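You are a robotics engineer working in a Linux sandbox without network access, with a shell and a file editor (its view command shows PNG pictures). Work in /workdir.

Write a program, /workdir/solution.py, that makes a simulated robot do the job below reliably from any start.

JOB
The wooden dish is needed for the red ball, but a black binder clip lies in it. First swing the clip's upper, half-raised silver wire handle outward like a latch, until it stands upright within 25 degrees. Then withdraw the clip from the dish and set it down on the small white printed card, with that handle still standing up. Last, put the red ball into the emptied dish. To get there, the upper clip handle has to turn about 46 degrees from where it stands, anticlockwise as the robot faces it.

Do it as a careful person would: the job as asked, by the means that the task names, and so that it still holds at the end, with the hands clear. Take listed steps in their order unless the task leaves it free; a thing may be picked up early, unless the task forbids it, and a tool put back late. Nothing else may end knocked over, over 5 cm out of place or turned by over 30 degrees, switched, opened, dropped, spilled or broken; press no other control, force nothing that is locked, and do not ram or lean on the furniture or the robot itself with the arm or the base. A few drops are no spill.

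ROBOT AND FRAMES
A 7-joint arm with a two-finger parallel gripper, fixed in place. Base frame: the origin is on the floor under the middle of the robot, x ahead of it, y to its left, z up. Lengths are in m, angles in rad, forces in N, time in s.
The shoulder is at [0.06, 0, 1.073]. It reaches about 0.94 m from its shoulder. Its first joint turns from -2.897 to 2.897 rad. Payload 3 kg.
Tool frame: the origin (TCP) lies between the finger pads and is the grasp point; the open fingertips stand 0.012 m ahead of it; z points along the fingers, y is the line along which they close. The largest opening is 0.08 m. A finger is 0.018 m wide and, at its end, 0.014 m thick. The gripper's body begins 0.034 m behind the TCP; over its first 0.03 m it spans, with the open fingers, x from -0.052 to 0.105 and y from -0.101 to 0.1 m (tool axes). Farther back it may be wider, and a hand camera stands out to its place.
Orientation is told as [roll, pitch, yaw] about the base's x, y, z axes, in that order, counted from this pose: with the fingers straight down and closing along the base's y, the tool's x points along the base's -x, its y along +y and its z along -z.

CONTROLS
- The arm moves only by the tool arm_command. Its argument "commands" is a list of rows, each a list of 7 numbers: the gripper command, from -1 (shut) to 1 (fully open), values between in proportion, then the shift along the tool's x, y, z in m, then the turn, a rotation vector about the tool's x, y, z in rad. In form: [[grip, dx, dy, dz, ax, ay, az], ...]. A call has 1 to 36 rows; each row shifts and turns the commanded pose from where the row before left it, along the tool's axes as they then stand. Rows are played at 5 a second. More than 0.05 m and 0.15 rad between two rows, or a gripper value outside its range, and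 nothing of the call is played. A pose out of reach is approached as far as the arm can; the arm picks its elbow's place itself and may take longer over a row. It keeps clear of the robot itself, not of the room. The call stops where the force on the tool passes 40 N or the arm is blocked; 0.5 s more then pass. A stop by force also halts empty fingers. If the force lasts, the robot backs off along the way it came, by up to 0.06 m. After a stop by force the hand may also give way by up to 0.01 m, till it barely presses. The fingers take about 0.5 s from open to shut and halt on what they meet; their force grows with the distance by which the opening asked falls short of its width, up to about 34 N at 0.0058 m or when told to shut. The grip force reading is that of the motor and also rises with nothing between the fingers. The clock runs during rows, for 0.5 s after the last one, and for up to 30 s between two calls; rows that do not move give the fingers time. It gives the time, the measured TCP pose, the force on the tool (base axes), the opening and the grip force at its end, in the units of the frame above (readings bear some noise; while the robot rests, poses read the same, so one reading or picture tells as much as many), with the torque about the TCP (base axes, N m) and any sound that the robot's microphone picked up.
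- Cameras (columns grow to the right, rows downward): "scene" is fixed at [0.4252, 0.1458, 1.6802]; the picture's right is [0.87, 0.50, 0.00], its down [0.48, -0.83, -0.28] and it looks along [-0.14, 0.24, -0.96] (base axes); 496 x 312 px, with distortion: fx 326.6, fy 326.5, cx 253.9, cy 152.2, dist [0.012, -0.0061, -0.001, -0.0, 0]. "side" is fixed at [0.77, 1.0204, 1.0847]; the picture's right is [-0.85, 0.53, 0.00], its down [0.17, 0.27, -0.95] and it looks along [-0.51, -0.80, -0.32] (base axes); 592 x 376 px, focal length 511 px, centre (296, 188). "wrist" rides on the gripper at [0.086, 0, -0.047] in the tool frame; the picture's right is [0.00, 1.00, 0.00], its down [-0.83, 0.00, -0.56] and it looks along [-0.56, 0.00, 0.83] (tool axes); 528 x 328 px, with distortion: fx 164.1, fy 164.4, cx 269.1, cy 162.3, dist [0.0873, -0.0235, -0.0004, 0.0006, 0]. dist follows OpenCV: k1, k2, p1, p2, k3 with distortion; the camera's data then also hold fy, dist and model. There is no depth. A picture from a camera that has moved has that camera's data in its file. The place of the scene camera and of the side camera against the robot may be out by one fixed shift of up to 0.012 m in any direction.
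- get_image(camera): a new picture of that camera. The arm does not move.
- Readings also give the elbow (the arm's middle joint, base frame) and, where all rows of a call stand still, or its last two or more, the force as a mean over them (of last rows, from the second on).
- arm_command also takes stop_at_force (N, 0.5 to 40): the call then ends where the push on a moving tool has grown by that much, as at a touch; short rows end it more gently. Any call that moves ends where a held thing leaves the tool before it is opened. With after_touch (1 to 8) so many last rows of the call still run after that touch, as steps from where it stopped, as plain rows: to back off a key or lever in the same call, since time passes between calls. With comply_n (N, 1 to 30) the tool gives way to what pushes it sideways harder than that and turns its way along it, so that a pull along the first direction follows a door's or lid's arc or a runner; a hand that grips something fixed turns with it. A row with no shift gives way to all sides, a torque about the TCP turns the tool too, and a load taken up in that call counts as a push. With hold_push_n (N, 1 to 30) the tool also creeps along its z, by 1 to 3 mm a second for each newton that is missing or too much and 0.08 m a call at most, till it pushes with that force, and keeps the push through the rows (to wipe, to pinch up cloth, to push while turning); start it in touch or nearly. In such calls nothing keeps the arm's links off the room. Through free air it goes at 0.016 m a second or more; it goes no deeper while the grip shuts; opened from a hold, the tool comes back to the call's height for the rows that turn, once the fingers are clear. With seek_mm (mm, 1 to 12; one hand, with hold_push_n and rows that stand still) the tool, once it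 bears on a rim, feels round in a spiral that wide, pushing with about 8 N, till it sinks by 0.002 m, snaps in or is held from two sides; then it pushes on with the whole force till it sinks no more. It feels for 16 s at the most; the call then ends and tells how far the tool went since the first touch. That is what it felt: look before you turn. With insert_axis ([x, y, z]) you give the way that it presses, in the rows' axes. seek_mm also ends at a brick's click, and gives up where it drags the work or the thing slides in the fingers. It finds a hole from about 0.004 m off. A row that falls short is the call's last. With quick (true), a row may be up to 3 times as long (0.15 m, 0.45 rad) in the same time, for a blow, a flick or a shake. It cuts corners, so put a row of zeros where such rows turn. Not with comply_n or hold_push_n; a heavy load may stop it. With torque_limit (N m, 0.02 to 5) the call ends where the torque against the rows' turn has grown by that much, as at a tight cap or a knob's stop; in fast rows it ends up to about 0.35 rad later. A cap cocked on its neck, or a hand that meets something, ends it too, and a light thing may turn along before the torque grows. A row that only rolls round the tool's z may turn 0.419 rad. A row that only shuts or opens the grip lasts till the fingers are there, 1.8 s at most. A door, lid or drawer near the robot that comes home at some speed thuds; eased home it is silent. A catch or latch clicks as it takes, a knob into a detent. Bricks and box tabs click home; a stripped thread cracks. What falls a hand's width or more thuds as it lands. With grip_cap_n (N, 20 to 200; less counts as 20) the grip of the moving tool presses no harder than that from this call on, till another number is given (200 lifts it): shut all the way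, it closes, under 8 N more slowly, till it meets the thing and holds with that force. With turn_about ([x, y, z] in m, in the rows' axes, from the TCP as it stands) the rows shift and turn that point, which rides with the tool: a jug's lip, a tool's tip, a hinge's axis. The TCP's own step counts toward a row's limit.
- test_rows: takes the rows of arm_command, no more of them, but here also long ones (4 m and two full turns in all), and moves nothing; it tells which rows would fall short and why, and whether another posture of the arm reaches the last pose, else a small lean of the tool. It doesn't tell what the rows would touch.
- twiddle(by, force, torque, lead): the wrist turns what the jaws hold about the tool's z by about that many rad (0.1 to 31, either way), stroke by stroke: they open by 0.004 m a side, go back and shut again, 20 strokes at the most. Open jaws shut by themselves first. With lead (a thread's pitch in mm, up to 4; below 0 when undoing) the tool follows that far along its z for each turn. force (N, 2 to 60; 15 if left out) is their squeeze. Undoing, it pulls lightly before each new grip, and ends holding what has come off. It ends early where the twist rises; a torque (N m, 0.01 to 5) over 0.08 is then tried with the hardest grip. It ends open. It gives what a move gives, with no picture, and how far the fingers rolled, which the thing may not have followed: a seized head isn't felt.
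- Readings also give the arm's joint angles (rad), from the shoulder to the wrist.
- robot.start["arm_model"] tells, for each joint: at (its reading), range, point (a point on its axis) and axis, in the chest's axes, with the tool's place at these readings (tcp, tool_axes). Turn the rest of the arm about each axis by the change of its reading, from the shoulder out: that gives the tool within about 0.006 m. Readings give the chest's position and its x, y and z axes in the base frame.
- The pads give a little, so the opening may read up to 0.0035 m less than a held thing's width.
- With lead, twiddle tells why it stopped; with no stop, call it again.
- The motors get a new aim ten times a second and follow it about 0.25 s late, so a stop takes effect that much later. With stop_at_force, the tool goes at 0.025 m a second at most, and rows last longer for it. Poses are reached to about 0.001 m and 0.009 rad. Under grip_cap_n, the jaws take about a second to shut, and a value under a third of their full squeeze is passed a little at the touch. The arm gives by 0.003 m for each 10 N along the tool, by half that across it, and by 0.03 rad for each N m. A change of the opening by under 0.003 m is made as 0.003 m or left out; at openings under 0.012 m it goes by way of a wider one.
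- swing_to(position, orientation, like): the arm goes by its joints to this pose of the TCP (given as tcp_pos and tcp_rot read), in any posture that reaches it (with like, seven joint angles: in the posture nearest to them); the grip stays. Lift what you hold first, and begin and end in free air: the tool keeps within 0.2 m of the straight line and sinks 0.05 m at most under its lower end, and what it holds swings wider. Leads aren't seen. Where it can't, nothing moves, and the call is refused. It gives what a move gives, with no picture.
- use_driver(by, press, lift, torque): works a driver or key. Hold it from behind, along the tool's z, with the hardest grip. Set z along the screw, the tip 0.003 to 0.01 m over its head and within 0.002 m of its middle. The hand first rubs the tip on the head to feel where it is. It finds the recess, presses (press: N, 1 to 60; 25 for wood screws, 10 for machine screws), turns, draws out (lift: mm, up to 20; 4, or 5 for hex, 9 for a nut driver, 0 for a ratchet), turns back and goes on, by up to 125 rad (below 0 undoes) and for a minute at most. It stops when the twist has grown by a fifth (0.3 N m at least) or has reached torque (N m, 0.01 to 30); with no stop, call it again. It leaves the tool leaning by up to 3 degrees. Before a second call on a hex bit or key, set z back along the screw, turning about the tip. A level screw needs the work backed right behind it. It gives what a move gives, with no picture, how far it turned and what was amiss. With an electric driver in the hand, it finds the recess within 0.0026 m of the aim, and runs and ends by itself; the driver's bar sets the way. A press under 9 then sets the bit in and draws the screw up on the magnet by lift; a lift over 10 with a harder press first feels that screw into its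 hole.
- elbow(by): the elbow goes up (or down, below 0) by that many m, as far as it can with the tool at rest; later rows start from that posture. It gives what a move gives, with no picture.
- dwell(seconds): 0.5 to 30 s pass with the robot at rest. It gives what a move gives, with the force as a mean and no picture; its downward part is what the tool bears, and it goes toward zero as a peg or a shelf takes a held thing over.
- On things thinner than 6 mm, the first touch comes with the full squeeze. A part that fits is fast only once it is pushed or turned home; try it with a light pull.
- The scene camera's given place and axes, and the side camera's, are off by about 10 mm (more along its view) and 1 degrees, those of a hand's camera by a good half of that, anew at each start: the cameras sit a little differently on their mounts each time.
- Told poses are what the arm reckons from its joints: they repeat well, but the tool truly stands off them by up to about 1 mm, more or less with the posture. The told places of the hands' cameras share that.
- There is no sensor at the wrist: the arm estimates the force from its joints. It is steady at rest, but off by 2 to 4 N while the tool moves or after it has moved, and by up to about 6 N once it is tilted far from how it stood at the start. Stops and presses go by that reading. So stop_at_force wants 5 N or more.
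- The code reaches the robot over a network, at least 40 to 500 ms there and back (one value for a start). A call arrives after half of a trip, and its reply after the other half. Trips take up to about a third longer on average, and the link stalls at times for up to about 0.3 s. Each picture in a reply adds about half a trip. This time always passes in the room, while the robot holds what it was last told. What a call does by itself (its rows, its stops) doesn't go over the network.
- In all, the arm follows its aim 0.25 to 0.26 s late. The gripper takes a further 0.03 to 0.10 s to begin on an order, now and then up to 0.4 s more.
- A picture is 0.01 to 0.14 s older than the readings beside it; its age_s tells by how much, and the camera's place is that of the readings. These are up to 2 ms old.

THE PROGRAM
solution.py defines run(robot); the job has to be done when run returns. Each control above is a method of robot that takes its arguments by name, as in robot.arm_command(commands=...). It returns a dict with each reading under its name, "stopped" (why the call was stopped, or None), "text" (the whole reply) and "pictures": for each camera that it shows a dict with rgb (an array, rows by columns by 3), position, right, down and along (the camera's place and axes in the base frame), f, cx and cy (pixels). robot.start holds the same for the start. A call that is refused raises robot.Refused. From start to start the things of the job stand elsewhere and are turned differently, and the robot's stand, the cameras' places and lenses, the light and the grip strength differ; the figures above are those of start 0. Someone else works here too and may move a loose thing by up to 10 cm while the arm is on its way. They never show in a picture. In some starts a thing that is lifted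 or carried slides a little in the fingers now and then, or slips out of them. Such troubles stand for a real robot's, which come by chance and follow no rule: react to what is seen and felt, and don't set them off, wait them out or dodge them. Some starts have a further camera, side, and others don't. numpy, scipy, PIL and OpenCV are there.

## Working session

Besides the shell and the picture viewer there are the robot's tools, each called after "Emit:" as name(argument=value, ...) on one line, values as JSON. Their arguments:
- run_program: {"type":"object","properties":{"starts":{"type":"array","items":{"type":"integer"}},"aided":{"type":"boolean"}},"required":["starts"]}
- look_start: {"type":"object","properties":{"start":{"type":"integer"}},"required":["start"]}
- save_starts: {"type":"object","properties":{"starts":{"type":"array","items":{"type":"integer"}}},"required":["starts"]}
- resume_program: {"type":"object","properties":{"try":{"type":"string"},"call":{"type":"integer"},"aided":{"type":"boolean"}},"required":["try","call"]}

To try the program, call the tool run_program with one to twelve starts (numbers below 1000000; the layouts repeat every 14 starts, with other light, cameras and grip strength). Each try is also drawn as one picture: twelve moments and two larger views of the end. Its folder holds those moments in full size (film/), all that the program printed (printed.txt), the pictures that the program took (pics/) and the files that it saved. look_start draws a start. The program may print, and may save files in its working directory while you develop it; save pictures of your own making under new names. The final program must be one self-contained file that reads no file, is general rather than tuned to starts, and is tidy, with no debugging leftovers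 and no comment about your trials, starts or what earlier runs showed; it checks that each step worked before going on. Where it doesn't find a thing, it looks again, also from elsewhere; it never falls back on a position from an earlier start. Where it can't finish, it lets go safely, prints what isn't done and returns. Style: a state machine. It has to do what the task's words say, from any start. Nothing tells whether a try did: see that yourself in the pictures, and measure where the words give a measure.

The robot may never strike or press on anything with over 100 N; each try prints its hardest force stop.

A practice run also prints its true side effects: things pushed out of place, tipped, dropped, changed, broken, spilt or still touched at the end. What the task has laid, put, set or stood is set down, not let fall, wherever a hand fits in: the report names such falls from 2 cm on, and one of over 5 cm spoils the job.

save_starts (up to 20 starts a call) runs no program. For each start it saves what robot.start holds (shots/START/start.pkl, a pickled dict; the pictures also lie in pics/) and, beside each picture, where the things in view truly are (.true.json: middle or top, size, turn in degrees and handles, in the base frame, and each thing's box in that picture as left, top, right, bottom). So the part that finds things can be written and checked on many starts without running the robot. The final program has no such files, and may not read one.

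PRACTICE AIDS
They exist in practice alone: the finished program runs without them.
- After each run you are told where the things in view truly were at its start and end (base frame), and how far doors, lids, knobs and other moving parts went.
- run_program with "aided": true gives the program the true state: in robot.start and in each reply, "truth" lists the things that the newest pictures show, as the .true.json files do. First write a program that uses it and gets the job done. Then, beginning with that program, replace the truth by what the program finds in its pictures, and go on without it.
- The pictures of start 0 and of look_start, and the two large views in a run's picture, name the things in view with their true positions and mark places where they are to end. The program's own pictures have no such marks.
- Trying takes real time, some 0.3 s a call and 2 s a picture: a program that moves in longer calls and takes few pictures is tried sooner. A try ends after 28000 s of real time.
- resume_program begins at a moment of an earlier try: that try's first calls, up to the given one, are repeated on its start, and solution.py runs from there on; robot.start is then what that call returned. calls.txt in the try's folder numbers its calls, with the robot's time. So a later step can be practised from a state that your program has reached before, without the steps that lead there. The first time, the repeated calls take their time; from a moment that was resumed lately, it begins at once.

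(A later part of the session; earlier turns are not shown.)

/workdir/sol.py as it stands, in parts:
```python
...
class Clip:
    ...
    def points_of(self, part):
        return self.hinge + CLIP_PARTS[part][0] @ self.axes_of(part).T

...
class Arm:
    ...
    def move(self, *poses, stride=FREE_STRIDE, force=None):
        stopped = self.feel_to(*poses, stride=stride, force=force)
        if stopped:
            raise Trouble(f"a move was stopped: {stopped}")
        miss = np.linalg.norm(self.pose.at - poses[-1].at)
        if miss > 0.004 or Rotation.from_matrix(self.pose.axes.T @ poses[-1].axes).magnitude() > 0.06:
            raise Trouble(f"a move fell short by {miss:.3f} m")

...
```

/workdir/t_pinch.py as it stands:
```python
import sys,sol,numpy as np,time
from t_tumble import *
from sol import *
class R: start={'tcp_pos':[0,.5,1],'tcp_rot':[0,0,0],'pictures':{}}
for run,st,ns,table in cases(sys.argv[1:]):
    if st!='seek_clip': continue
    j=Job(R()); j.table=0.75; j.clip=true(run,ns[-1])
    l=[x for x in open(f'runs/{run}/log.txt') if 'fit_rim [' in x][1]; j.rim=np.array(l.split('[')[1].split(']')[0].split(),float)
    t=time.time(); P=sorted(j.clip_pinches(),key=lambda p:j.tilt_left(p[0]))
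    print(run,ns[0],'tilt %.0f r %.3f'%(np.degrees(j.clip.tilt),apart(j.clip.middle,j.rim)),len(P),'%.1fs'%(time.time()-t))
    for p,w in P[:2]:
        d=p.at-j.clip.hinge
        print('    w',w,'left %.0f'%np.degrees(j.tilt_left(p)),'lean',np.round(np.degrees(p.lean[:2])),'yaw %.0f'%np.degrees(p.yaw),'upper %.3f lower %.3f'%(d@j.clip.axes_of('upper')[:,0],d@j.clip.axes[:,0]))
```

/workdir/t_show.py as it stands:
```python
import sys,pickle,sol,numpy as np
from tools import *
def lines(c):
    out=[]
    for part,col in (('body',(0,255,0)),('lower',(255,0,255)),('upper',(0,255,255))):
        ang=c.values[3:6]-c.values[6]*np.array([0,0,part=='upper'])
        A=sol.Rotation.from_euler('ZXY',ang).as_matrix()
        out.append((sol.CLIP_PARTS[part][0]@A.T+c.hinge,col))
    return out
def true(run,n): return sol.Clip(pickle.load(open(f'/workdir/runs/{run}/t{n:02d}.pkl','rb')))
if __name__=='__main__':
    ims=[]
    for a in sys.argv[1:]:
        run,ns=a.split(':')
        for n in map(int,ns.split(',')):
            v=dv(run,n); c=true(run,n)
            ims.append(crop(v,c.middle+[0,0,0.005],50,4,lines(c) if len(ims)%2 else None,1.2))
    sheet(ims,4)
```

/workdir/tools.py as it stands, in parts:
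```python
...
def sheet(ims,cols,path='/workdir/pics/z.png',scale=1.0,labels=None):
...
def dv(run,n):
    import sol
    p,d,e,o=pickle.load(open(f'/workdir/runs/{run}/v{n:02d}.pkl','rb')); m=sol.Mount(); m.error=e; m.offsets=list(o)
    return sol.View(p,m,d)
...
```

Emit:
run_program(starts=[0,2,3,4,5,6], aided=true)

```text
start 0: the program ran to its end; ended at 350 s after 208 calls; force stops 0; side effects: none; picture: runs/013_start0/film.png
truly, at the start (base frame, m): upper clip handle middle [0.462, 0.627, 0.771], turned to 44.3 degrees (shut 0.0, open 145.0); binder clip middle [0.445, 0.644, 0.76], turned -135.0 degrees; white card middle [0.24, 0.412, 0.75], turned -149.0 degrees; red ball middle [0.652, 0.205, 0.773], turned -135.0 degrees; wooden dish top [0.46, 0.629, 0.754], turned -135.0 degrees
truly, at the end (base frame, m): upper clip handle middle [0.238, 0.407, 0.772], turned to 86.3 degrees (shut 0.0, open 145.0); binder clip middle [0.233, 0.416, 0.757], turned -154.0 degrees; white card middle [0.24, 0.412, 0.75], turned -149.0 degrees; red ball middle [0.459, 0.631, 0.77], turned -12.0 degrees; wooden dish top [0.459, 0.63, 0.754], turned -135.0 degrees; binder clip jaw middle [0.233, 0.416, 0.758], turned to -0.0 degrees (shut 0.0, open 28.0); lower clip handle middle [0.247, 0.389, 0.751], turned to 0.0 degrees (shut 0.0, open 176.0); cardboard chute middle [0.424, 0.345, 0.792], turned -135.0 degrees; computer mouse middle [0.343, 0.188, 0.766], turned -143.0 degrees; left mouse button middle [0.368, 0.176, 0.774], slid to -0.0 (shut 0.0, open 0.001); right mouse button middle [0.348, 0.161, 0.774], slid to -0.0 (shut 0.0, open 0.001); duct tape roll middle [0.522, 0.264, 0.777], turned -135.0 degrees; wooden dish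 middle [0.459, 0.63, 0.765], turned -135.0 degrees; cardboard sheet middle [0.57, 0.311, 0.751], turned -137.0 degrees
truly, parts that move: upper clip handle turns from 0 (shut) to 145 (open) degrees: 44.3 at the start, 44.3 to 88.4 on the way, 86.3 at the end; binder clip jaw turns from 0 (shut) to 28 (open) degrees: -0 at the start, -0 to -0 on the way, -0 at the end; lower clip handle turns from 0 (shut) to 176 (open) degrees: 0 at the start, 0 to 1 on the way, 0 at the end; left mouse button slides from 0 (shut) to 1 (open) mm: -0 at the start, -0 to -0 on the way, -0 at the end; right mouse button slides from 0 (shut) to 1 (open) mm: -0 at the start, -0 to -0 on the way, -0 at the end; lamp shade turns from 0 (shut) to -35 (open) degrees: -0 at the start, -0 to -0 on the way, -0 at the end; mouse wheel turns from 0 (shut) to 360 (open) degrees: 0 at the start, 0 to 0 on the way, 0 at the end; monitor screen turns from 0 (shut) to 16 (open) degrees: -0 at the start, -0 to -0 on the way, -0 at the end
DROP 1 r=0.081 tilt=2
carry_clip: the clip has slipped out of the fingers
DROP 2 r=0.019 tilt=102
carry_clip: the clip has slipped out of the fingers
Done.

start 2: the program ran to its end; ended at 695 s after 399 calls; force stops 0; side effects: none; picture: runs/013_start2/film.png
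truly, at the start (base frame, m): upper clip handle middle [0.427, 0.591, 0.771], turned to 44.3 degrees (shut 0.0, open 145.0); binder clip middle [0.41, 0.608, 0.76], turned -135.0 degrees; white card middle [0.177, 0.29, 0.75], turned -100.0 degrees; red ball middle [0.616, 0.17, 0.773], turned -135.0 degrees; wooden dish top [0.424, 0.594, 0.754], turned -135.0 degrees
truly, at the end (base frame, m): upper clip handle middle [0.18, 0.287, 0.772], turned to 92.2 degrees (shut 0.0, open 145.0); binder clip middle [0.171, 0.289, 0.757], turned -101.0 degrees; white card middle [0.177, 0.29, 0.75], turned -100.0 degrees; red ball middle [0.424, 0.594, 0.77], turned -11.0 degrees; wooden dish top [0.425, 0.594, 0.754], turned -135.0 degrees; binder clip jaw middle [0.171, 0.289, 0.758], turned to -0.0 degrees (shut 0.0, open 28.0); lower clip handle middle [0.201, 0.283, 0.751], turned to 0.0 degrees (shut 0.0, open 176.0); computer mouse middle [0.308, 0.152, 0.766], turned -143.0 degrees; cardboard chute middle [0.388, 0.31, 0.792], turned -135.0 degrees; left mouse button middle [0.333, 0.141, 0.774], slid to -0.0 (shut 0.0, open 0.001); duct tape roll middle [0.487, 0.229, 0.777], turned -135.0 degrees; cardboard sheet middle [0.534, 0.276, 0.751], turned -137.0 degrees
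truly, parts that move: upper clip handle turns from 0 (shut) to 145 (open) degrees: 44.3 at the start, 44.3 to 92.2 on the way, 92.2 at the end; binder clip jaw turns from 0 (shut) to 28 (open) degrees: -0 at the start, -0 to -0 on the way, -0 at the end; lower clip handle turns from 0 (shut) to 176 (open) degrees: 0 at the start, 0 to 0.2 on the way, 0 at the end; left mouse button slides from 0 (shut) to 1 (open) mm: -0 at the start, -0 to -0 on the way, -0 at the end; right mouse button slides from 0 (shut) to 1 (open) mm: -0 at the start, -0 to -0 on the way, -0 at the end; mouse wheel turns from 0 (shut) to 360 (open) degrees: 0 at the start, 0 to 0 on the way, 0 at the end; monitor screen turns from 0 (shut) to 16 (open) degrees: -0 at the start, -0 to -0 on the way, -0 at the end
inspect_clip: the clip does not lie flat where it should be
DROP 1 r=0.086 tilt=102
carry_clip: the clip has slipped out of the fingers
seek_clip: a place to look from is out of reach
seek_clip: a place to look from is out of reach
seek_clip: a place to look from is out of reach
seek_clip: a place to look from is out of reach
Done.

start 3: the program ran to its end; ended at 431 s after 268 calls; force stops 0; side effects: none; picture: runs/013_start3/film.png
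truly, at the start (base frame, m): upper clip handle middle [0.497, 0.662, 0.771], turned to 44.3 degrees (shut 0.0, open 145.0); binder clip middle [0.481, 0.679, 0.76], turned -135.0 degrees; white card middle [0.342, 0.515, 0.75], turned 168.0 degrees; red ball middle [0.687, 0.24, 0.773], turned -135.0 degrees; wooden dish top [0.495, 0.665, 0.754], turned -135.0 degrees; monitor power button middle [0.64, 0.053, 0.834], slid to -0.0 (shut 0.0, open 0.002); left mouse button middle [0.404, 0.212, 0.774], slid to -0.0 (shut 0.0, open 0.001); mouse wheel middle [0.394, 0.202, 0.773], turned to 0.0 degrees (shut 0.0, open 360.0); right mouse button middle [0.383, 0.196, 0.774], slid to -0.0 (shut 0.0, open 0.001); mouse receiver plug middle [0.583, 0.089, 0.767], turned -67.0 degrees; beige computer lid middle [0.631, 0.098, 0.781], turned -157.0 degrees; monitor screen middle [0.766, 0.145, 0.95], turned to -0.0 degrees (shut 0.0, open 16.0); computer mouse middle [0.379, 0.223, 0.766], turned -143.0 degrees; green mini computer middle [0.631, 0.098, 0.763], turned -157.0 degrees; duct tape roll middle [0.557, 0.3, 0.777], turned -135.0 degrees; computer power plug middle [0.683, 0.107, 0.766], turned -67.0 degrees
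truly, at the end (base frame, m): upper clip handle middle [0.343, 0.521, 0.772], turned to 88.6 degrees (shut 0.0, open 145.0); binder clip middle [0.341, 0.511, 0.757], turned -10.0 degrees; white card middle [0.342, 0.515, 0.75], turned 168.0 degrees; red ball middle [0.495, 0.661, 0.77], turned -13.0 degrees; wooden dish top [0.496, 0.661, 0.754], turned -132.0 degrees; binder clip jaw middle [0.341, 0.511, 0.758], turned to -0.0 degrees (shut 0.0, open 28.0); lower clip handle middle [0.347, 0.541, 0.751], turned to 0.0 degrees (shut 0.0, open 176.0); cardboard chute middle [0.459, 0.381, 0.792], turned -135.0 degrees; wooden dish middle [0.496, 0.661, 0.765], turned -132.0 degrees; computer mouse middle [0.379, 0.223, 0.766], turned -143.0 degrees; left mouse button middle [0.404, 0.212, 0.774], slid to -0.0 (shut 0.0, open 0.001); right mouse button middle [0.383, 0.196, 0.774], slid to -0.0 (shut 0.0, open 0.001); duct tape roll middle [0.557, 0.3, 0.777], turned -135.0 degrees; cardboard sheet middle [0.605, 0.346, 0.751], turned -137.0 degrees
truly, parts that move: upper clip handle turns from 0 (shut) to 145 (open) degrees: 44.3 at the start, 44.1 to 88.8 on the way, 88.6 at the end; monitor power button slides from 0 (shut) to 2 (open) mm: -0 at the start, -0 to -0 on the way, -0 at the end; left mouse button slides from 0 (shut) to 1 (open) mm: -0 at the start, -0 to -0 on the way, -0 at the end; mouse wheel turns from 0 (shut) to 360 (open) degrees: 0 at the start, 0 to 0 on the way, 0 at the end; right mouse button slides from 0 (shut) to 1 (open) mm: -0 at the start, -0 to -0 on the way, -0 at the end; monitor screen turns from 0 (shut) to 16 (open) degrees: -0 at the start, -0 to -0 on the way, -0 at the end; lower clip handle turns from 0 (shut) to 176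 (open) degrees: 0 at the start, 0 to 0.5 on the way, 0 at the end; binder clip jaw turns from 0 (shut) to 28 (open) degrees: -0 at the start, -0 to -0 on the way, -0 at the end
DROP 1 r=0.074 tilt=1
carry_clip: the clip has slipped out of the fingers
DROP 2 r=0.019 tilt=102
carry_clip: the clip has slipped out of the fingers
Done.

start 4: the program ran to its end; ended at 154 s after 90 calls; force stops 0; side effects: none; picture: runs/013_start4/film.png
truly, at the start (base frame, m): upper clip handle middle [0.427, 0.591, 0.771], turned to 44.3 degrees (shut 0.0, open 145.0); binder clip middle [0.41, 0.608, 0.76], turned -135.0 degrees; white card middle [0.262, 0.519, 0.75], turned -28.0 degrees; red ball middle [0.616, 0.17, 0.773], turned -135.0 degrees; wooden dish top [0.424, 0.594, 0.754], turned -135.0 degrees; cardboard chute middle [0.388, 0.31, 0.792], turned -135.0 degrees
truly, at the end (base frame, m): upper clip handle middle [0.266, 0.525, 0.772], turned to 84.0 degrees (shut 0.0, open 145.0); binder clip middle [0.261, 0.515, 0.757], turned -28.0 degrees; white card middle [0.262, 0.519, 0.75], turned -28.0 degrees; red ball middle [0.424, 0.593, 0.77], turned -11.0 degrees; wooden dish top [0.424, 0.594, 0.754], turned -135.0 degrees; binder clip jaw middle [0.261, 0.515, 0.758], turned to -0.0 degrees (shut 0.0, open 28.0); lower clip handle middle [0.275, 0.542, 0.751], turned to 0.0 degrees (shut 0.0, open 176.0); cardboard chute middle [0.388, 0.31, 0.792], turned -135.0 degrees; wooden dish middle [0.424, 0.594, 0.765], turned -135.0 degrees; computer mouse middle [0.308, 0.152, 0.766], turned -143.0 degrees; duct tape roll middle [0.487, 0.229, 0.777], turned -135.0 degrees; left mouse button middle [0.333, 0.141, 0.774], slid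 to -0.0 (shut 0.0, open 0.001); mouse wheel middle [0.324, 0.132, 0.773], turned to 0.0 degrees (shut 0.0, open 360.0); right mouse button middle [0.312, 0.125, 0.774], slid to -0.0 (shut 0.0, open 0.001); cardboard sheet middle [0.534, 0.276, 0.751], turned -137.0 degrees
truly, parts that move: upper clip handle turns from 0 (shut) to 145 (open) degrees: 44.3 at the start, 44.3 to 89.4 on the way, 84 at the end; binder clip jaw turns from 0 (shut) to 28 (open) degrees: -0 at the start, -0 to -0 on the way, -0 at the end; lower clip handle turns from 0 (shut) to 176 (open) degrees: 0 at the start, 0 to 0.1 on the way, 0 at the end; left mouse button slides from 0 (shut) to 1 (open) mm: -0 at the start, -0 to -0 on the way, -0 at the end; right mouse button slides from 0 (shut) to 1 (open) mm: -0 at the start, -0 to -0 on the way, -0 at the end; lamp shade turns from 0 (shut) to -35 (open) degrees: -0 at the start, -0 to -0 on the way, -0 at the end; mouse wheel turns from 0 (shut) to 360 (open) degrees: 0 at the start, 0 to 0 on the way, 0 at the end; monitor screen turns from 0 (shut) to 16 (open) degrees: -0 at the start, -0 to -0 on the way, -0 at the end
Done.

start 5: the program ran to its end; ended at 300 s after 147 calls; force stops 0; side effects: none; picture: runs/013_start5/film.png
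truly, at the start (base frame, m): upper clip handle middle [0.391, 0.698, 0.771], turned to 44.3 degrees (shut 0.0, open 145.0); binder clip middle [0.374, 0.714, 0.76], turned -135.0 degrees; white card middle [0.211, 0.617, 0.75], turned -3.0 degrees; red ball middle [0.581, 0.276, 0.773], turned -135.0 degrees; wooden dish top [0.389, 0.7, 0.754], turned -135.0 degrees; cardboard chute middle [0.353, 0.416, 0.792], turned -135.0 degrees; computer mouse middle [0.272, 0.258, 0.766], turned -143.0 degrees; right mouse button middle [0.277, 0.231, 0.774], slid to -0.0 (shut 0.0, open 0.001); left mouse button middle [0.297, 0.247, 0.774], slid to -0.0 (shut 0.0, open 0.001); duct tape roll middle [0.451, 0.335, 0.777], turned -135.0 degrees; cardboard sheet middle [0.499, 0.382, 0.751], turned -137.0 degrees
truly, at the end (base frame, m): upper clip handle middle [0.209, 0.613, 0.772], turned to 86.4 degrees (shut 0.0, open 145.0); binder clip middle [0.209, 0.624, 0.757], turned 179.0 degrees; white card middle [0.211, 0.617, 0.75], turned -3.0 degrees; red ball middle [0.388, 0.699, 0.77], turned -5.0 degrees; wooden dish top [0.389, 0.7, 0.754], turned -135.0 degrees; binder clip jaw middle [0.209, 0.623, 0.758], turned to -0.0 degrees (shut 0.0, open 28.0); lower clip handle middle [0.208, 0.593, 0.751], turned to 0.0 degrees (shut 0.0, open 176.0); cardboard chute middle [0.353, 0.416, 0.792], turned -135.0 degrees; wooden dish middle [0.389, 0.7, 0.765], turned -135.0 degrees; computer mouse middle [0.272, 0.258, 0.766], turned -143.0 degrees; left mouse button middle [0.297, 0.247, 0.774], slid to -0.0 (shut 0.0, open 0.001); duct tape roll middle [0.451, 0.335, 0.777], turned -135.0 degrees; right mouse button middle [0.277, 0.231, 0.774], slid to -0.0 (shut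 0.0, open 0.001)
truly, parts that move: upper clip handle turns from 0 (shut) to 145 (open) degrees: 44.3 at the start, 44.1 to 87 on the way, 86.4 at the end; right mouse button slides from 0 (shut) to 1 (open) mm: -0 at the start, -0 to -0 on the way, -0 at the end; left mouse button slides from 0 (shut) to 1 (open) mm: -0 at the start, -0 to -0 on the way, -0 at the end; lower clip handle turns from 0 (shut) to 176 (open) degrees: 0 at the start, 0 to 17.7 on the way, 0 at the end; binder clip jaw turns from 0 (shut) to 28 (open) degrees: -0 at the start, -0 to -0 on the way, -0 at the end; lamp shade turns from 0 (shut) to -35 (open) degrees: -0 at the start, -0 to -0 on the way, -0 at the end; mouse wheel turns from 0 (shut) to 360 (open) degrees: 0 at the start, 0 to 0 on the way, 0 at the end; monitor screen turns from 0 (shut) to 16 (open) degrees: -0 at the start, -0 to -0 on the way, -0 at the end
DROP 1 r=0.075 tilt=90
carry_clip: the clip has slipped out of the fingers
Done.

start 6: the program ran to its end; ended at 302 s after 150 calls; force stops 0; side effects: none; picture: runs/013_start6/film.png
truly, at the start (base frame, m): upper clip handle middle [0.391, 0.698, 0.771], turned to 44.3 degrees (shut 0.0, open 145.0); white card middle [0.266, 0.664, 0.75], turned -81.0 degrees; red ball middle [0.581, 0.276, 0.773], turned -135.0 degrees; wooden dish top [0.389, 0.7, 0.754], turned -135.0 degrees; computer mouse middle [0.272, 0.258, 0.766], turned -143.0 degrees; right mouse button middle [0.277, 0.231, 0.774], slid to -0.0 (shut 0.0, open 0.001); left mouse button middle [0.297, 0.247, 0.774], slid to -0.0 (shut 0.0, open 0.001); cardboard chute middle [0.353, 0.416, 0.792], turned -135.0 degrees
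truly, at the end (base frame, m): binder clip middle [0.27, 0.658, 0.757], turned 90.0 degrees; white card middle [0.267, 0.664, 0.75], turned -81.0 degrees; red ball middle [0.388, 0.699, 0.77], turned -4.0 degrees; wooden dish top [0.389, 0.7, 0.754], turned -135.0 degrees; binder clip jaw middle [0.269, 0.658, 0.758], turned to -0.0 degrees (shut 0.0, open 28.0); lower clip handle middle [0.239, 0.658, 0.751], turned to 0.4 degrees (shut 0.0, open 176.0); wooden dish middle [0.389, 0.7, 0.765], turned -135.0 degrees; cardboard chute middle [0.353, 0.416, 0.792], turned -135.0 degrees; duct tape roll middle [0.451, 0.335, 0.777], turned -135.0 degrees; computer mouse middle [0.272, 0.258, 0.766], turned -143.0 degrees; lamp shade middle [0.651, 0.757, 1.127], turned to -0.0 degrees (shut 0.0, open -35.0); cardboard sheet middle [0.499, 0.382, 0.751], turned -137.0 degrees; left mouse button middle [0.297, 0.247, 0.774], slid to -0.0 (shut 0.0, open 0.001)
truly, parts that move: upper clip handle turns from 0 (shut) to 145 (open) degrees: 44.3 at the start, 44.3 to 86.7 on the way, 86.7 at the end; right mouse button slides from 0 (shut) to 1 (open) mm: -0 at the start, -0 to -0 on the way, -0 at the end; left mouse button slides from 0 (shut) to 1 (open) mm: -0 at the start, -0 to -0 on the way, -0 at the end; binder clip jaw turns from 0 (shut) to 28 (open) degrees: -0 at the start, -0 to -0 on the way, -0 at the end; lamp shade turns from 0 (shut) to -35 (open) degrees: -0 at the start, -0 to -0 on the way, -0 at the end; lower clip handle turns from 0 (shut) to 176 (open) degrees: 0 at the start, 0 to 1.5 on the way, 0.4 at the end; mouse wheel turns from 0 (shut) to 360 (open) degrees: 0 at the start, 0 to 0 on the way, 0 at the end; monitor screen turns from 0 (shut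) to 16 (open) degrees: -0 at the start, -0 to -0 on the way, -0 at the end
DROP 1 r=0.091 tilt=102
carry_clip: the clip has slipped out of the fingers
Done.
```

```bash
cd /workdir
cat > st.sh <<'EOF'
# st.sh run : states, fits, stops only
grep -v "choose\|^  move.*[]0-9] *$\|picture\|spot_" runs/$1/log.txt | sed -e 's/ q4,7.*STOP/ STOP/' -e "s/'body': //; s/'lower': //; s/'upper': //" -e 's/ table.*//' -e 's/^ *//' | cut -c1-${4:-140} | sed -n "${2:-1},${3:-200}p"
EOF
sh st.sh 013_start2 1 75
```

```text
STATE find_dish t 0.0
fit_rim [0.416  0.5976 0.7631]
STATE study_dish t 4.4
fit_rim [0.4238 0.5944 0.7761]
find_clip Clip([0.4178 0.6002 0.7558] yaw -45.2 roll 0.0 pitch 0.0 handle 51.2 {0.42, 0.57, 0.47})
STATE swing_handle t 18.8
STATE inspect_clip t 34.0
find_clip Clip([0.4109 0.6059 0.7579] yaw -11.3 roll 0.0 pitch 0.0 handle 89.4 {0.39, 0.13, 0.2})
STATE seek_clip t 41.7
fit_rim [0.4232 0.5945 0.7761]
find_clip Clip([0.4163 0.6021 0.7562] yaw -46.1 roll 0.0 pitch 0.0 handle 93.6 {0.43, 0.59, 0.49})
find_tumbled_clip Clip([0.4163 0.6018 0.756 ] yaw -45.7 roll -0.6 pitch -0.5 handle 93.4 {0.44, 0.59, 0.5})
STATE inspect_clip t 55.8
find_clip Clip([0.4167 0.6017 0.7556] yaw -45.9 roll 0.0 pitch 0.0 handle 94.8 {0.39, 0.68, 0.53})
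STATE find_card t 71.4
STATE pick_clip t 81.8
held_clip Clip([0.4173 0.6017 0.7917] yaw -47.4 roll -0.1 pitch -2.1 handle 94.8 {0.5, 0.65, 0.56})
STATE carry_clip t 95.0
DROP 1 r=0.036 out=-132 relyaw=91 -> Clip([0.358 0.53  0.765] yaw -86.3 roll 101.7 pitch 10.8 handle 96.7 {}) r=0.086 tilt=102
STATE seek_clip t 106.2
find_clip Clip([0.3377 0.5351 0.7548] yaw -162.6 roll 0.0 pitch 0.0 handle 104.4 {0.35, 0.12, 0.11})
find_tumbled_clip Clip([0.357  0.5304 0.7648] yaw -86.2 roll 102.7 pitch 11.1 handle 95.8 {0.61, 0.49, 0.33})
STATE pick_clip t 124.4
held_clip Clip([0.3548 0.5317 0.8055] yaw -81.6 roll 102.8 pitch 10.9 handle 95.8 {0.21, 0.15, 0.11})
STATE carry_clip t 147.8
held_clip Clip([0.1796 0.2812 0.807 ] yaw -6.2 roll 103.0 pitch 10.3 handle 95.8 {0.21, 0.15, 0.1})
STATE set_clip_down t 152.9
held_clip Clip([0.1794 0.2896 0.7756] yaw -9.1 roll 50.8 pitch 6.7 handle 95.8 {0.21, 0.14, 0.12})
move 14 {'stop_at_force': 6} Pose([0.1783 0.2699 0.7885] yaw 78 lean [-52.  12.]) gap 0.0005 F [-2.2, -0.3, 1.8] STOP stopped in row 14: the
STATE seek_clip t 165.1
find_clip Clip([0.1875 0.1726 0.7491] yaw -126.2 roll 0.0 pitch 0.0 handle 100.2 {0.26, 0.06, 0.06})
find_tumbled_clip Clip([0.2496 0.1589 0.7853] yaw -42.7 roll 111.2 pitch -84.8 handle 108.9 {0.25, 0.12, 0.14})
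find_clip Clip([0.3872 0.5504 0.7539] yaw 11.2 roll 0.0 pitch 0.0 handle 112.1 {0.24, 0.06, 0.1})
find_tumbled_clip Clip([0.3771 0.5699 0.7759] yaw 15.1 roll -34.1 pitch -72.5 handle 60.7 {0.31, 0.14, 0.16})
find_clip Clip([0.3789 0.5755 0.749 ] yaw 94.5 roll 0.0 pitch 0.0 handle 101.1 {0.24, 0.07, 0.07})
find_tumbled_clip Clip([0.464  0.6163 0.7776] yaw -72.3 roll -62.1 pitch -105.9 handle 95.2 {0.29, 0.11, 0.14})
fit_rim None
STATE find_dish t 267.3
fit_rim [0.429  0.6033 0.767 ]
STATE study_dish t 270.9
fit_rim [0.4242 0.5951 0.7767]
find_clip Clip([0.4439 0.5837 0.756 ] yaw 9.6 roll 0.0 pitch 0.0 handle 114.3 {0.32, 0.1, 0.18})
STATE seek_clip t 285.1
find_clip Clip([0.1155 0.2294 0.7503] yaw -130.6 roll 0.0 pitch 0.0 handle 102.4 {0.25, 0.06, 0.05})
find_tumbled_clip Clip([0.0744 0.2103 0.7717] yaw 7.7 roll 9.1 pitch -74.4 handle 95.6 {0.08, 0.09, 0.08})
STATE find_dish t 319.5
fit_rim [0.4303 0.6033 0.7685]
STATE study_dish t 322.2
fit_rim [0.4243 0.5949 0.7773]
find_clip Clip([0.4413 0.5875 0.7537] yaw 27.9 roll 0.0 pitch 0.0 handle 102.3 {0.31, 0.13, 0.16})
STATE seek_clip t 336.5
find_clip Clip([0.1162 0.2293 0.7506] yaw -128.8 roll 0.0 pitch 0.0 handle 77.7 {0.27, 0.04, 0.07})
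find_tumbled_clip Clip([0.2497 0.1601 0.7845] yaw -47.1 roll 115.4 pitch -83.8 handle 104.1 {0.25, 0.11, 0.14})
STATE find_dish t 356.9
fit_rim [0.4285 0.6031 0.7693]
STATE study_dish t 372.4
fit_rim [0.4244 0.5947 0.7776]
find_clip Clip([0.4435 0.5845 0.7579] yaw 12.6 roll 0.0 pitch 0.0 handle 110.3 {0.34, 0.11, 0.17})
STATE seek_clip t 386.6
find_clip Clip([0.1156 0.2296 0.7509] yaw -129.2 roll 0.0 pitch 0.0 handle 65.5 {0.27, 0.05, 0.06})
find_tumbled_clip Clip([0.0595 0.2098 0.7623] yaw 177.3 roll 4.4 pitch 27.8 handle 81.7 {0.11, 0.09, 0.08})
STATE find_dish t 406.9
fit_rim [0.4282 0.6035 0.769 ]
STATE study_dish t 422.6
fit_rim [0.4244 0.5947 0.7773]
find_clip Clip([0.4432 0.5846 0.7572] yaw 12.5 roll 0.0 pitch 0.0 handle 109.1 {0.33, 0.11, 0.15})
STATE seek_clip t 437.0
find_clip Clip([0.1164 0.2296 0.7508] yaw -127.9 roll 0.0 pitch 0.0 handle 95.3 {0.27, 0.05, 0.06})
find_tumbled_clip Clip([0.0723 0.1689 0.7741] yaw -83.3 roll -96.5 pitch 53.8 handle 96.0 {0.11, 0.08, 0.08})
STATE find_dish t 471.5
fit_rim [0.4289 0.603  0.7684]
STATE study_dish t 474.1
fit_rim [0.4243 0.5949 0.7774]
find_clip Clip([0.4424 0.5854 0.7606] yaw 23.5 roll 0.0 pitch 0.0 handle 110.4 {0.32, 0.1, 0.2})
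STATE seek_clip t 488.5
```

```bash
cd /workdir && sh st.sh 013_start2 76 110; grep -n "picture [6-8] \|picture 2[0-9] " runs/013_start2/log.txt | cut -c1-130; grep -B3 -A3 "STOP" runs/013_start2/log.txt | cut -c1-330 | grep move; python3 - <<'EOF'
import re
s=open('/workdir/t_show.py').read()
s=s[:s.index('def lines')]+'''from t_tumble import true
def lines(c): return [(c.points_of(p),col) for p,col in (('body',(0,255,0)),('lower',(255,0,255)),('upper',(0,255,255)))]
'''+s[s.index('if __name__'):]
open('/workdir/t_show.py','w').write(s)
EOF
python3 t_show.py 013_start2:7,8,9,10,22,23,24,25,26,27,28,29
```

```text
find_clip Clip([0.116  0.2296 0.7506] yaw -130.8 roll 0.0 pitch 0.0 handle 67.6 {0.26, 0.06, 0.06})
find_tumbled_clip Clip([0.247  0.1609 0.7893] yaw -44.4 roll 111.7 pitch -84.0 handle 108.5 {0.24, 0.1, 0.14})
find_clip Clip([0.3699 0.539  0.7538] yaw -144.3 roll 0.0 pitch 0.0 handle 106.9 {0.26, 0.04, 0.07})
find_tumbled_clip Clip([0.373  0.5665 0.7812] yaw 132.8 roll 54.1 pitch -88.1 handle 92.4 {0.28, 0.06, 0.42})
find_clip Clip([0.4414 0.5842 0.7529] yaw 23.2 roll 0.0 pitch 0.0 handle 110.9 {0.31, 0.14, 0.18})
find_tumbled_clip Clip([0.4448 0.5854 0.7649] yaw 19.3 roll 1.2 pitch -35.1 handle 83.2 {0.33, 0.22, 0.31})
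fit_rim [0.424  0.5946 0.7774]
find_clip Clip([0.4205 0.578  0.7586] yaw -165.7 roll 0.0 pitch 0.0 handle 110.2 {0.44, 0.06, 0.18})
find_tumbled_clip Clip([0.4503 0.587  0.769 ] yaw 20.5 roll -0.8 pitch -31.3 handle 98.7 {0.43, 0.63, 0.52})
STATE pick_clip t 595.4
held_clip Clip([0.4512 0.5872 0.8049] yaw 20.1 roll -0.8 pitch -32.1 handle 98.7 {0.23, 0.77, 0.8})
STATE carry_clip t 616.5
held_clip Clip([0.1834 0.2865 0.8038] yaw -10.3 roll -0.7 pitch -32.4 handle 98.7 {0.47, 0.44, 0.76})
STATE set_clip_down t 622.5
held_clip Clip([0.1822 0.287  0.7698] yaw -10.4 roll -0.3 pitch -1.2 handle 98.7 {0.5, 0.67, 0.72})
move 13 {'stop_at_force': 6} Pose([0.177  0.2879 0.7831] yaw -10 lean [ 5. 31.]) gap 0.0163 F [-2.8, 2.7, 3.1] STOP stopped in row 13: the f
STATE inspect_clip t 633.6
find_clip Clip([0.1815 0.2869 0.7529] yaw -11.4 roll 0.0 pitch 0.0 handle 98.4 {0.68, 0.52, 0.54})
STATE find_ball t 640.5
STATE pick_ball t 652.3
STATE carry_ball t 665.6
fit_rim [0.4242 0.5948 0.7774]
STATE set_ball_down t 674.4
STATE check_ball t 682.8
fit_rim [0.4236 0.5951 0.7774]
STATE inspect_clip t 684.7
find_clip Clip([0.1821 0.2867 0.753 ] yaw -11.0 roll 0.0 pitch 0.0 handle 99.0 {0.68, 0.52, 0.57})
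24:  picture 6 [('upper cl', [0.419, 0.6, 0.757], 44.3, None), ('binder c', [0.41, 0.608, 0.76], -135.0, 0), ('white ca', [0.177, 
33:  picture 7 [('upper cl', [0.417, 0.602, 0.757], 87.7, None), ('binder c', [0.409, 0.61, 0.76], -136.0, 0), ('white ca', [0.177
36:  picture 8 [('upper cl', [0.417, 0.602, 0.757], 87.7, None), ('binder c', [0.409, 0.61, 0.76], -136.0, 0), ('white ca', [0.177
98:  picture 20 [('upper cl', [0.358, 0.53, 0.765], 90.2, None), ('binder c', [0.352, 0.541, 0.766], 36.0, 103), ('white ca', [0.1
101:  picture 21 [('upper cl', [0.358, 0.53, 0.765], 90.2, None), ('binder c', [0.352, 0.541, 0.766], 36.0, 103), ('white ca', [0.
104:  picture 22 [('upper cl', [0.358, 0.53, 0.765], 90.2, None), ('binder c', [0.352, 0.541, 0.766], 36.0, 103), ('white ca', [0.
110:  picture 23 [('upper cl', [0.358, 0.53, 0.765], 90.2, None), ('binder c', [0.352, 0.541, 0.766], 36.0, 103), ('white ca', [0.
114:  picture 24 [('upper cl', [0.358, 0.53, 0.805], 88.6, None), ('binder c', [0.352, 0.541, 0.805], 24.0, 101), ('white ca', [0.
119:  picture 25 [('upper cl', [0.182, 0.288, 0.805], 88.7, None), ('binder c', [0.169, 0.285, 0.804], 91.0, 100), ('white ca', [0
121:  picture 26 [('upper cl', [0.181, 0.288, 0.805], 88.7, None), ('binder c', [0.169, 0.285, 0.804], 91.0, 100), ('white ca', [0
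127:  picture 27 [('upper cl', [0.181, 0.288, 0.78], 88.6, None), ('binder c', [0.169, 0.287, 0.784], -98.0, 47), ('white ca', [0.
136:  picture 28 [('upper cl', [0.136, 0.283, 0.849], 88.8, None), ('binder c', [0.147, 0.278, 0.846], 179.0, 100), ('white ca', [
139:  picture 29 [('upper cl', [0.153, 0.316, 0.849], 88.8, None), ('binder c', [0.15, 0.304, 0.846], 100.0, 99), ('white ca', [0.
  move 3 {'stop_at_force': 12} Pose([0.1774 0.2698 0.8053] yaw 78 lean [-52.  12.]) gap 0.0005 F [-1.9, -0.1, -0.3] q4,7 2.375 0.286  
  move 14 {'stop_at_force': 6} Pose([0.1783 0.2699 0.7885] yaw 78 lean [-52.  12.]) gap 0.0005 F [-2.2, -0.3, 1.8] q4,7 2.36 0.304 STOP stopped in row 14: the force on the tool changed by as much as was asked; the commanded pose now lies on the row's line, as far along as the tool got 
  move 1 {} Pose([0.1783 0.27   0.7886] yaw 78 lean [-52.  12.]) gap 0.0195 F [-2.2, -0.2, 1.5] q4,7 2.36 0.304  
  move 10 {'stop_at_force': 15} Pose([0.1782 0.2694 0.8288] yaw 78 lean [-52.  12.]) gap 0.0195 F [-1.8, 0.1, -0.3] q4,7 2.391 0.25  
  move 3 {'stop_at_force': 12} Pose([0.1771 0.2883 0.8009] yaw -10 lean [ 5. 31.]) gap 0.0163 F [-1.4, 0.4, 0.5] q4,7 2.737 0.187  
  move 13 {'stop_at_force': 6} Pose([0.177  0.2879 0.7831] yaw -10 lean [ 5. 31.]) gap 0.0163 F [-2.8, 2.7, 3.1] q4,7 2.712 0.122 STOP stopped in row 13: the force on the tool changed by as much as was asked; the commanded pose now lies on the row's line, as far along as the tool got 
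  move 1 {} Pose([0.177  0.2879 0.7831] yaw -10 lean [ 5. 31.]) gap 0.0343 F [-2.8, 2.7, 0.9] q4,7 2.712 0.122  
  move 10 {'stop_at_force': 15} Pose([0.1768 0.2883 0.8231] yaw -10 lean [ 5. 31.]) gap 0.0343 F [-2.7, 1.2, 0.6] q4,7 2.77 0.284  
```

View /workdir/pics/z.png

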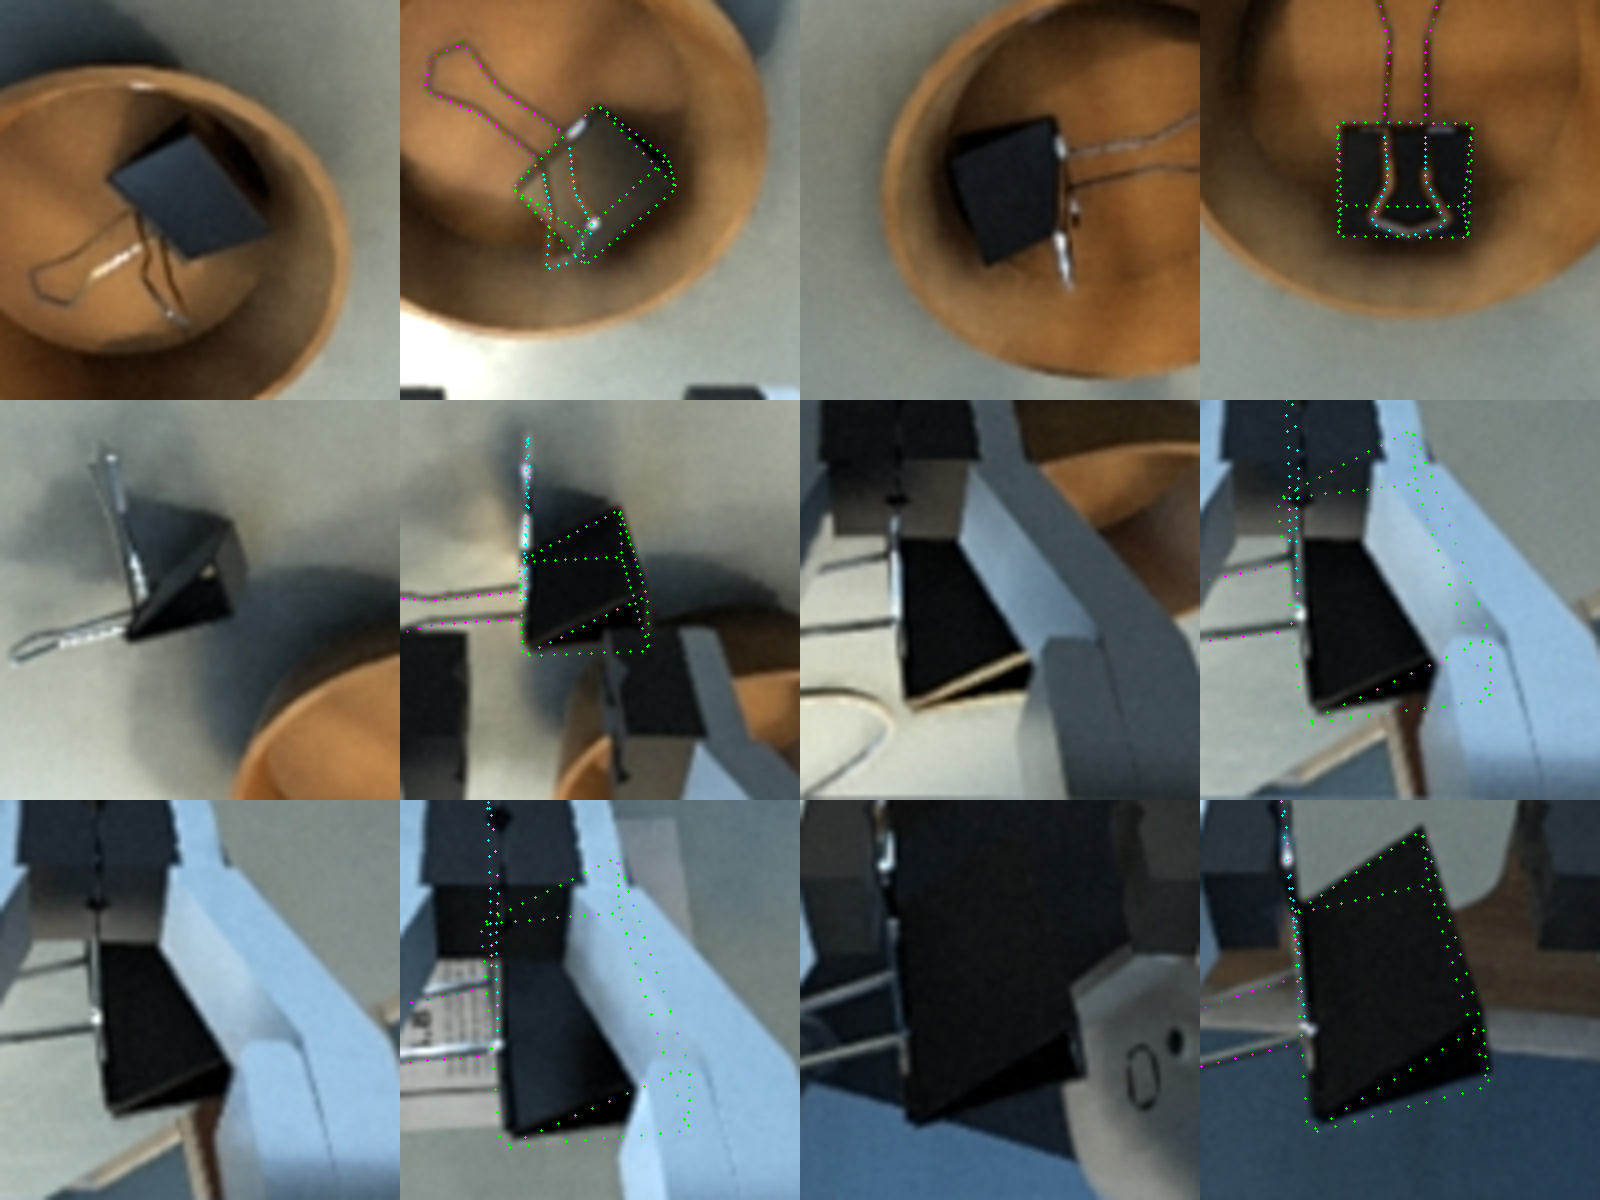

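```bash
cd /workdir && python3 - <<'EOF'
from tools import *
ims=[np.clip(dv('013_start2',n).rgb*1.8,0,255).astype(np.uint8)[60:300,130:410] for n in (23,27,28,29)]
sheet(ims,2,scale=2.6)
EOF
grep "picture 3[0-9] \|picture 4[0-4] " runs/013_start2/log.txt | cut -c1-120;  for s in 0 3 6; do echo == $s; sh st.sh 013_start$s | sed -n '/DROP/,$p' | grep -v "fit_rim\|find_clip" | cut -c1-120 | sed '/find_ball/,$d'; done
```

```text
  picture 30 [('upper cl', [0.19, 0.308, 0.849], 88.9, None), ('binder c', [0.178, 0.308, 0.846], 25.0, 99), ('white ca'
  picture 31 [('upper cl', [0.194, 0.272, 0.849], 88.9, None), ('binder c', [0.189, 0.283, 0.846], -46.0, 99), ('white c
  picture 32 [('upper cl', [0.265, 0.447, 0.848], 89.0, None), ('binder c', [0.273, 0.438, 0.844], 148.0, 99), ('white c
  picture 33 [('upper cl', [0.293, 0.472, 0.849], 89.0, None), ('binder c', [0.286, 0.462, 0.846], 72.0, 99), ('white ca
  picture 34 [('upper cl', [0.326, 0.451, 0.849], 89.0, None), ('binder c', [0.314, 0.455, 0.845], -5.0, 99), ('white ca
  picture 35 [('upper cl', [0.315, 0.416, 0.849], 89.0, None), ('binder c', [0.315, 0.429, 0.846], -75.0, 98), ('white c
  picture 36 [('upper cl', [0.341, 0.57, 0.848], 89.1, None), ('binder c', [0.349, 0.561, 0.844], 143.0, 98), ('white ca
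  picture 37 [('upper cl', [0.37, 0.594, 0.849], 89.1, None), ('binder c', [0.363, 0.584, 0.845], 66.0, 98), ('white ca'
  picture 38 [('upper cl', [0.402, 0.574, 0.848], 89.2, None), ('binder c', [0.391, 0.578, 0.844], -10.0, 98), ('white c
  picture 39 [('upper cl', [0.391, 0.54, 0.85], 89.2, None), ('binder c', [0.391, 0.552, 0.845], -79.0, 98), ('white ca'
  picture 40 [('upper cl', [0.451, 0.587, 0.769], 91.4, None), ('binder c', [0.439, 0.583, 0.766], -70.0, 32), ('white c
  picture 41 [('upper cl', [0.451, 0.587, 0.769], 91.4, None), ('binder c', [0.439, 0.583, 0.766], -70.0, 32), ('white c
  picture 42 [('upper cl', [0.451, 0.587, 0.769], 91.4, None), ('binder c', [0.439, 0.583, 0.766], -70.0, 32), ('white c
  picture 43 [('upper cl', [0.451, 0.587, 0.769], 91.4, None), ('binder c', [0.439, 0.583, 0.766], -70.0, 32), ('white c
  picture 44 [('upper cl', [0.451, 0.587, 0.769], 91.4, None), ('binder c', [0.439, 0.583, 0.766], -70.0, 32), ('white c
== 0
DROP 1 r=0.063 out=-137 relyaw=92 -> Clip([0.419 0.568 0.753] yaw -13.9 roll -0.0 pitch -1.7 handle 93.0 {}) r=0.081 til
STATE seek_clip t 75.0
find_tumbled_clip Clip([0.4181 0.5693 0.7532] yaw -13.1 roll 0.6 pitch 0.6 handle 93.0 {0.58, 0.4, 0.42})
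find_tumbled_clip Clip([0.4184 0.5689 0.7543] yaw -12.7 roll 0.6 pitch 3.4 handle 95.3 {0.59, 0.38, 0.49})
STATE inspect_clip t 121.4
STATE find_card t 138.9
STATE pick_clip t 151.8
held_clip Clip([0.4201 0.5677 0.7927] yaw -12.0 roll -0.3 pitch -3.9 handle 92.4 {0.72, 0.42, 0.73})
STATE carry_clip t 163.8
DROP 2 r=0.032 out=-140 relyaw=114 -> Clip([0.454 0.623 0.769] yaw -20.2 roll -101.6 pitch 11.0 handle 94.1 {}) r=0.019 
STATE seek_clip t 176.0
find_tumbled_clip Clip([0.4529 0.6237 0.7691] yaw -25.7 roll -100.3 pitch 5.4 handle 96.0 {0.52, 0.31, 0.15})
find_tumbled_clip Clip([0.4537 0.6234 0.7699] yaw -20.5 roll -102.2 pitch 11.1 handle 93.4 {0.53, 0.39, 0.27})
STATE pick_clip t 222.5
held_clip Clip([0.4418 0.6036 0.8017] yaw -22.0 roll -101.4 pitch 11.1 handle 93.4 {0.23, 0.15, 0.15})
STATE carry_clip t 252.1
held_clip Clip([0.2242 0.4001 0.8041] yaw -57.4 roll -109.5 pitch 11.9 handle 93.4 {0.2, 0.09, 0.1})
STATE set_clip_down t 256.9
held_clip Clip([0.2387 0.4074 0.7674] yaw -60.6 roll -52.7 pitch 7.9 handle 93.4 {0.22, 0.15, 0.1})
STATE seek_clip t 268.3
find_tumbled_clip Clip([0.2386 0.4061 0.7537] yaw -63.0 roll 0.4 pitch 2.2 handle 94.7 {0.69, 0.47, 0.48})
STATE inspect_clip t 281.7
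== 3
DROP 1 r=0.061 out=-138 relyaw=129 -> Clip([0.465 0.605 0.753] yaw -5.1 roll -0.0 pitch -0.8 handle 94.0 {}) r=0.074 til
STATE seek_clip t 80.2
find_tumbled_clip Clip([0.4641 0.605  0.7529] yaw -5.0 roll 0.8 pitch 0.0 handle 93.3 {0.59, 0.47, 0.57})
find_tumbled_clip Clip([0.4644 0.6055 0.7533] yaw -5.1 roll 0.5 pitch 1.2 handle 94.7 {0.6, 0.48, 0.63})
STATE inspect_clip t 124.5
STATE pick_clip t 143.6
held_clip Clip([0.4668 0.6045 0.7905] yaw -4.9 roll 0.0 pitch -3.8 handle 92.6 {0.76, 0.54, 0.78})
STATE carry_clip t 157.9
DROP 2 r=0.032 out=-139 relyaw=113 -> Clip([0.49  0.662 0.769] yaw -15.7 roll -101.8 pitch 10.2 handle 94.5 {}) r=0.019 
STATE seek_clip t 170.3
find_tumbled_clip Clip([0.4903 0.6622 0.7686] yaw -22.7 roll -99.3 pitch 5.4 handle 98.8 {0.55, 0.33, 0.25})
find_tumbled_clip Clip([0.4899 0.6623 0.7689] yaw -17.8 roll -101.7 pitch 8.9 handle 95.6 {0.6, 0.44, 0.28})
STATE pick_clip t 217.3
held_clip Clip([0.4973 0.6601 0.8017] yaw -19.5 roll -101.1 pitch 9.4 handle 95.6 {0.41, 0.09, 0.09})
STATE carry_clip t 241.4
held_clip Clip([0.3438 0.5254 0.7995] yaw 86.3 roll -99.4 pitch 21.3 handle 95.6 {0.55, 0.08, 0.09})
STATE set_clip_down t 246.1
held_clip Clip([0.3428 0.5241 0.7791] yaw 84.8 roll -85.6 pitch 27.9 handle 95.6 {0.57, 0.06, 0.11})
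STATE seek_clip t 256.5
find_tumbled_clip Clip([0.3337 0.512  0.7655] yaw 71.1 roll -101.7 pitch 9.8 handle 96.5 {0.73, 0.56, 0.43})
STATE pick_clip t 272.9
held_clip Clip([0.3298 0.5119 0.7952] yaw 70.1 roll -99.8 pitch 9.9 handle 96.5 {0.31, 0.1, 0.15})
STATE carry_clip t 293.8
held_clip Clip([0.333  0.5244 0.8077] yaw 74.2 roll -95.5 pitch 10.3 handle 96.5 {0.27, 0.1, 0.1})
STATE set_clip_down t 295.3
held_clip Clip([0.3322 0.5233 0.7789] yaw 80.3 roll -42.6 pitch 5.1 handle 96.5 {0.25, 0.1, 0.12})
move 14 {'stop_at_force': 6} Pose([0.3272 0.5251 0.7943] yaw -7 lean [ 6. 52.]) gap 0.001 F [-2.1, 1.3, 0.6] STOP stoppe
STATE seek_clip t 307.3
find_tumbled_clip Clip([0.3334 0.5233 0.7534] yaw 80.6 roll -0.6 pitch 0.9 handle 96.2 {0.74, 0.64, 0.55})
STATE inspect_clip t 327.4
== 6
DROP 1 r=0.042 out=-165 relyaw=140 -> Clip([0.324 0.656 0.765] yaw -23.5 roll 101.4 pitch 13.6 handle 93.2 {}) r=0.091 t
STATE seek_clip t 94.1
find_tumbled_clip Clip([0.3235 0.6552 0.7632] yaw -23.7 roll 100.5 pitch 15.3 handle 93.9 {0.59, 0.46, 0.48})
find_tumbled_clip Clip([0.3243 0.656  0.7647] yaw -24.6 roll 100.7 pitch 16.1 handle 95.2 {0.66, 0.44, 0.52})
STATE pick_clip t 148.4
held_clip Clip([0.3242 0.6571 0.8028] yaw -25.2 roll 90.8 pitch 15.6 handle 95.2 {0.27, 0.1, 0.1})
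STATE carry_clip t 176.1
held_clip Clip([0.2606 0.6621 0.806 ] yaw 179.2 roll 104.6 pitch 16.4 handle 95.2 {0.29, 0.18, 0.1})
STATE set_clip_down t 184.6
held_clip Clip([0.2608 0.6599 0.7751] yaw 176.1 roll 56.6 pitch 10.5 handle 95.2 {0.23, 0.12, 0.1})
STATE seek_clip t 199.2
find_tumbled_clip Clip([0.2574 0.6579 0.7524] yaw -180.7 roll -0.0 pitch -1.8 handle 91.5 {0.78, 0.65, 0.65})
STATE inspect_clip t 217.2
```

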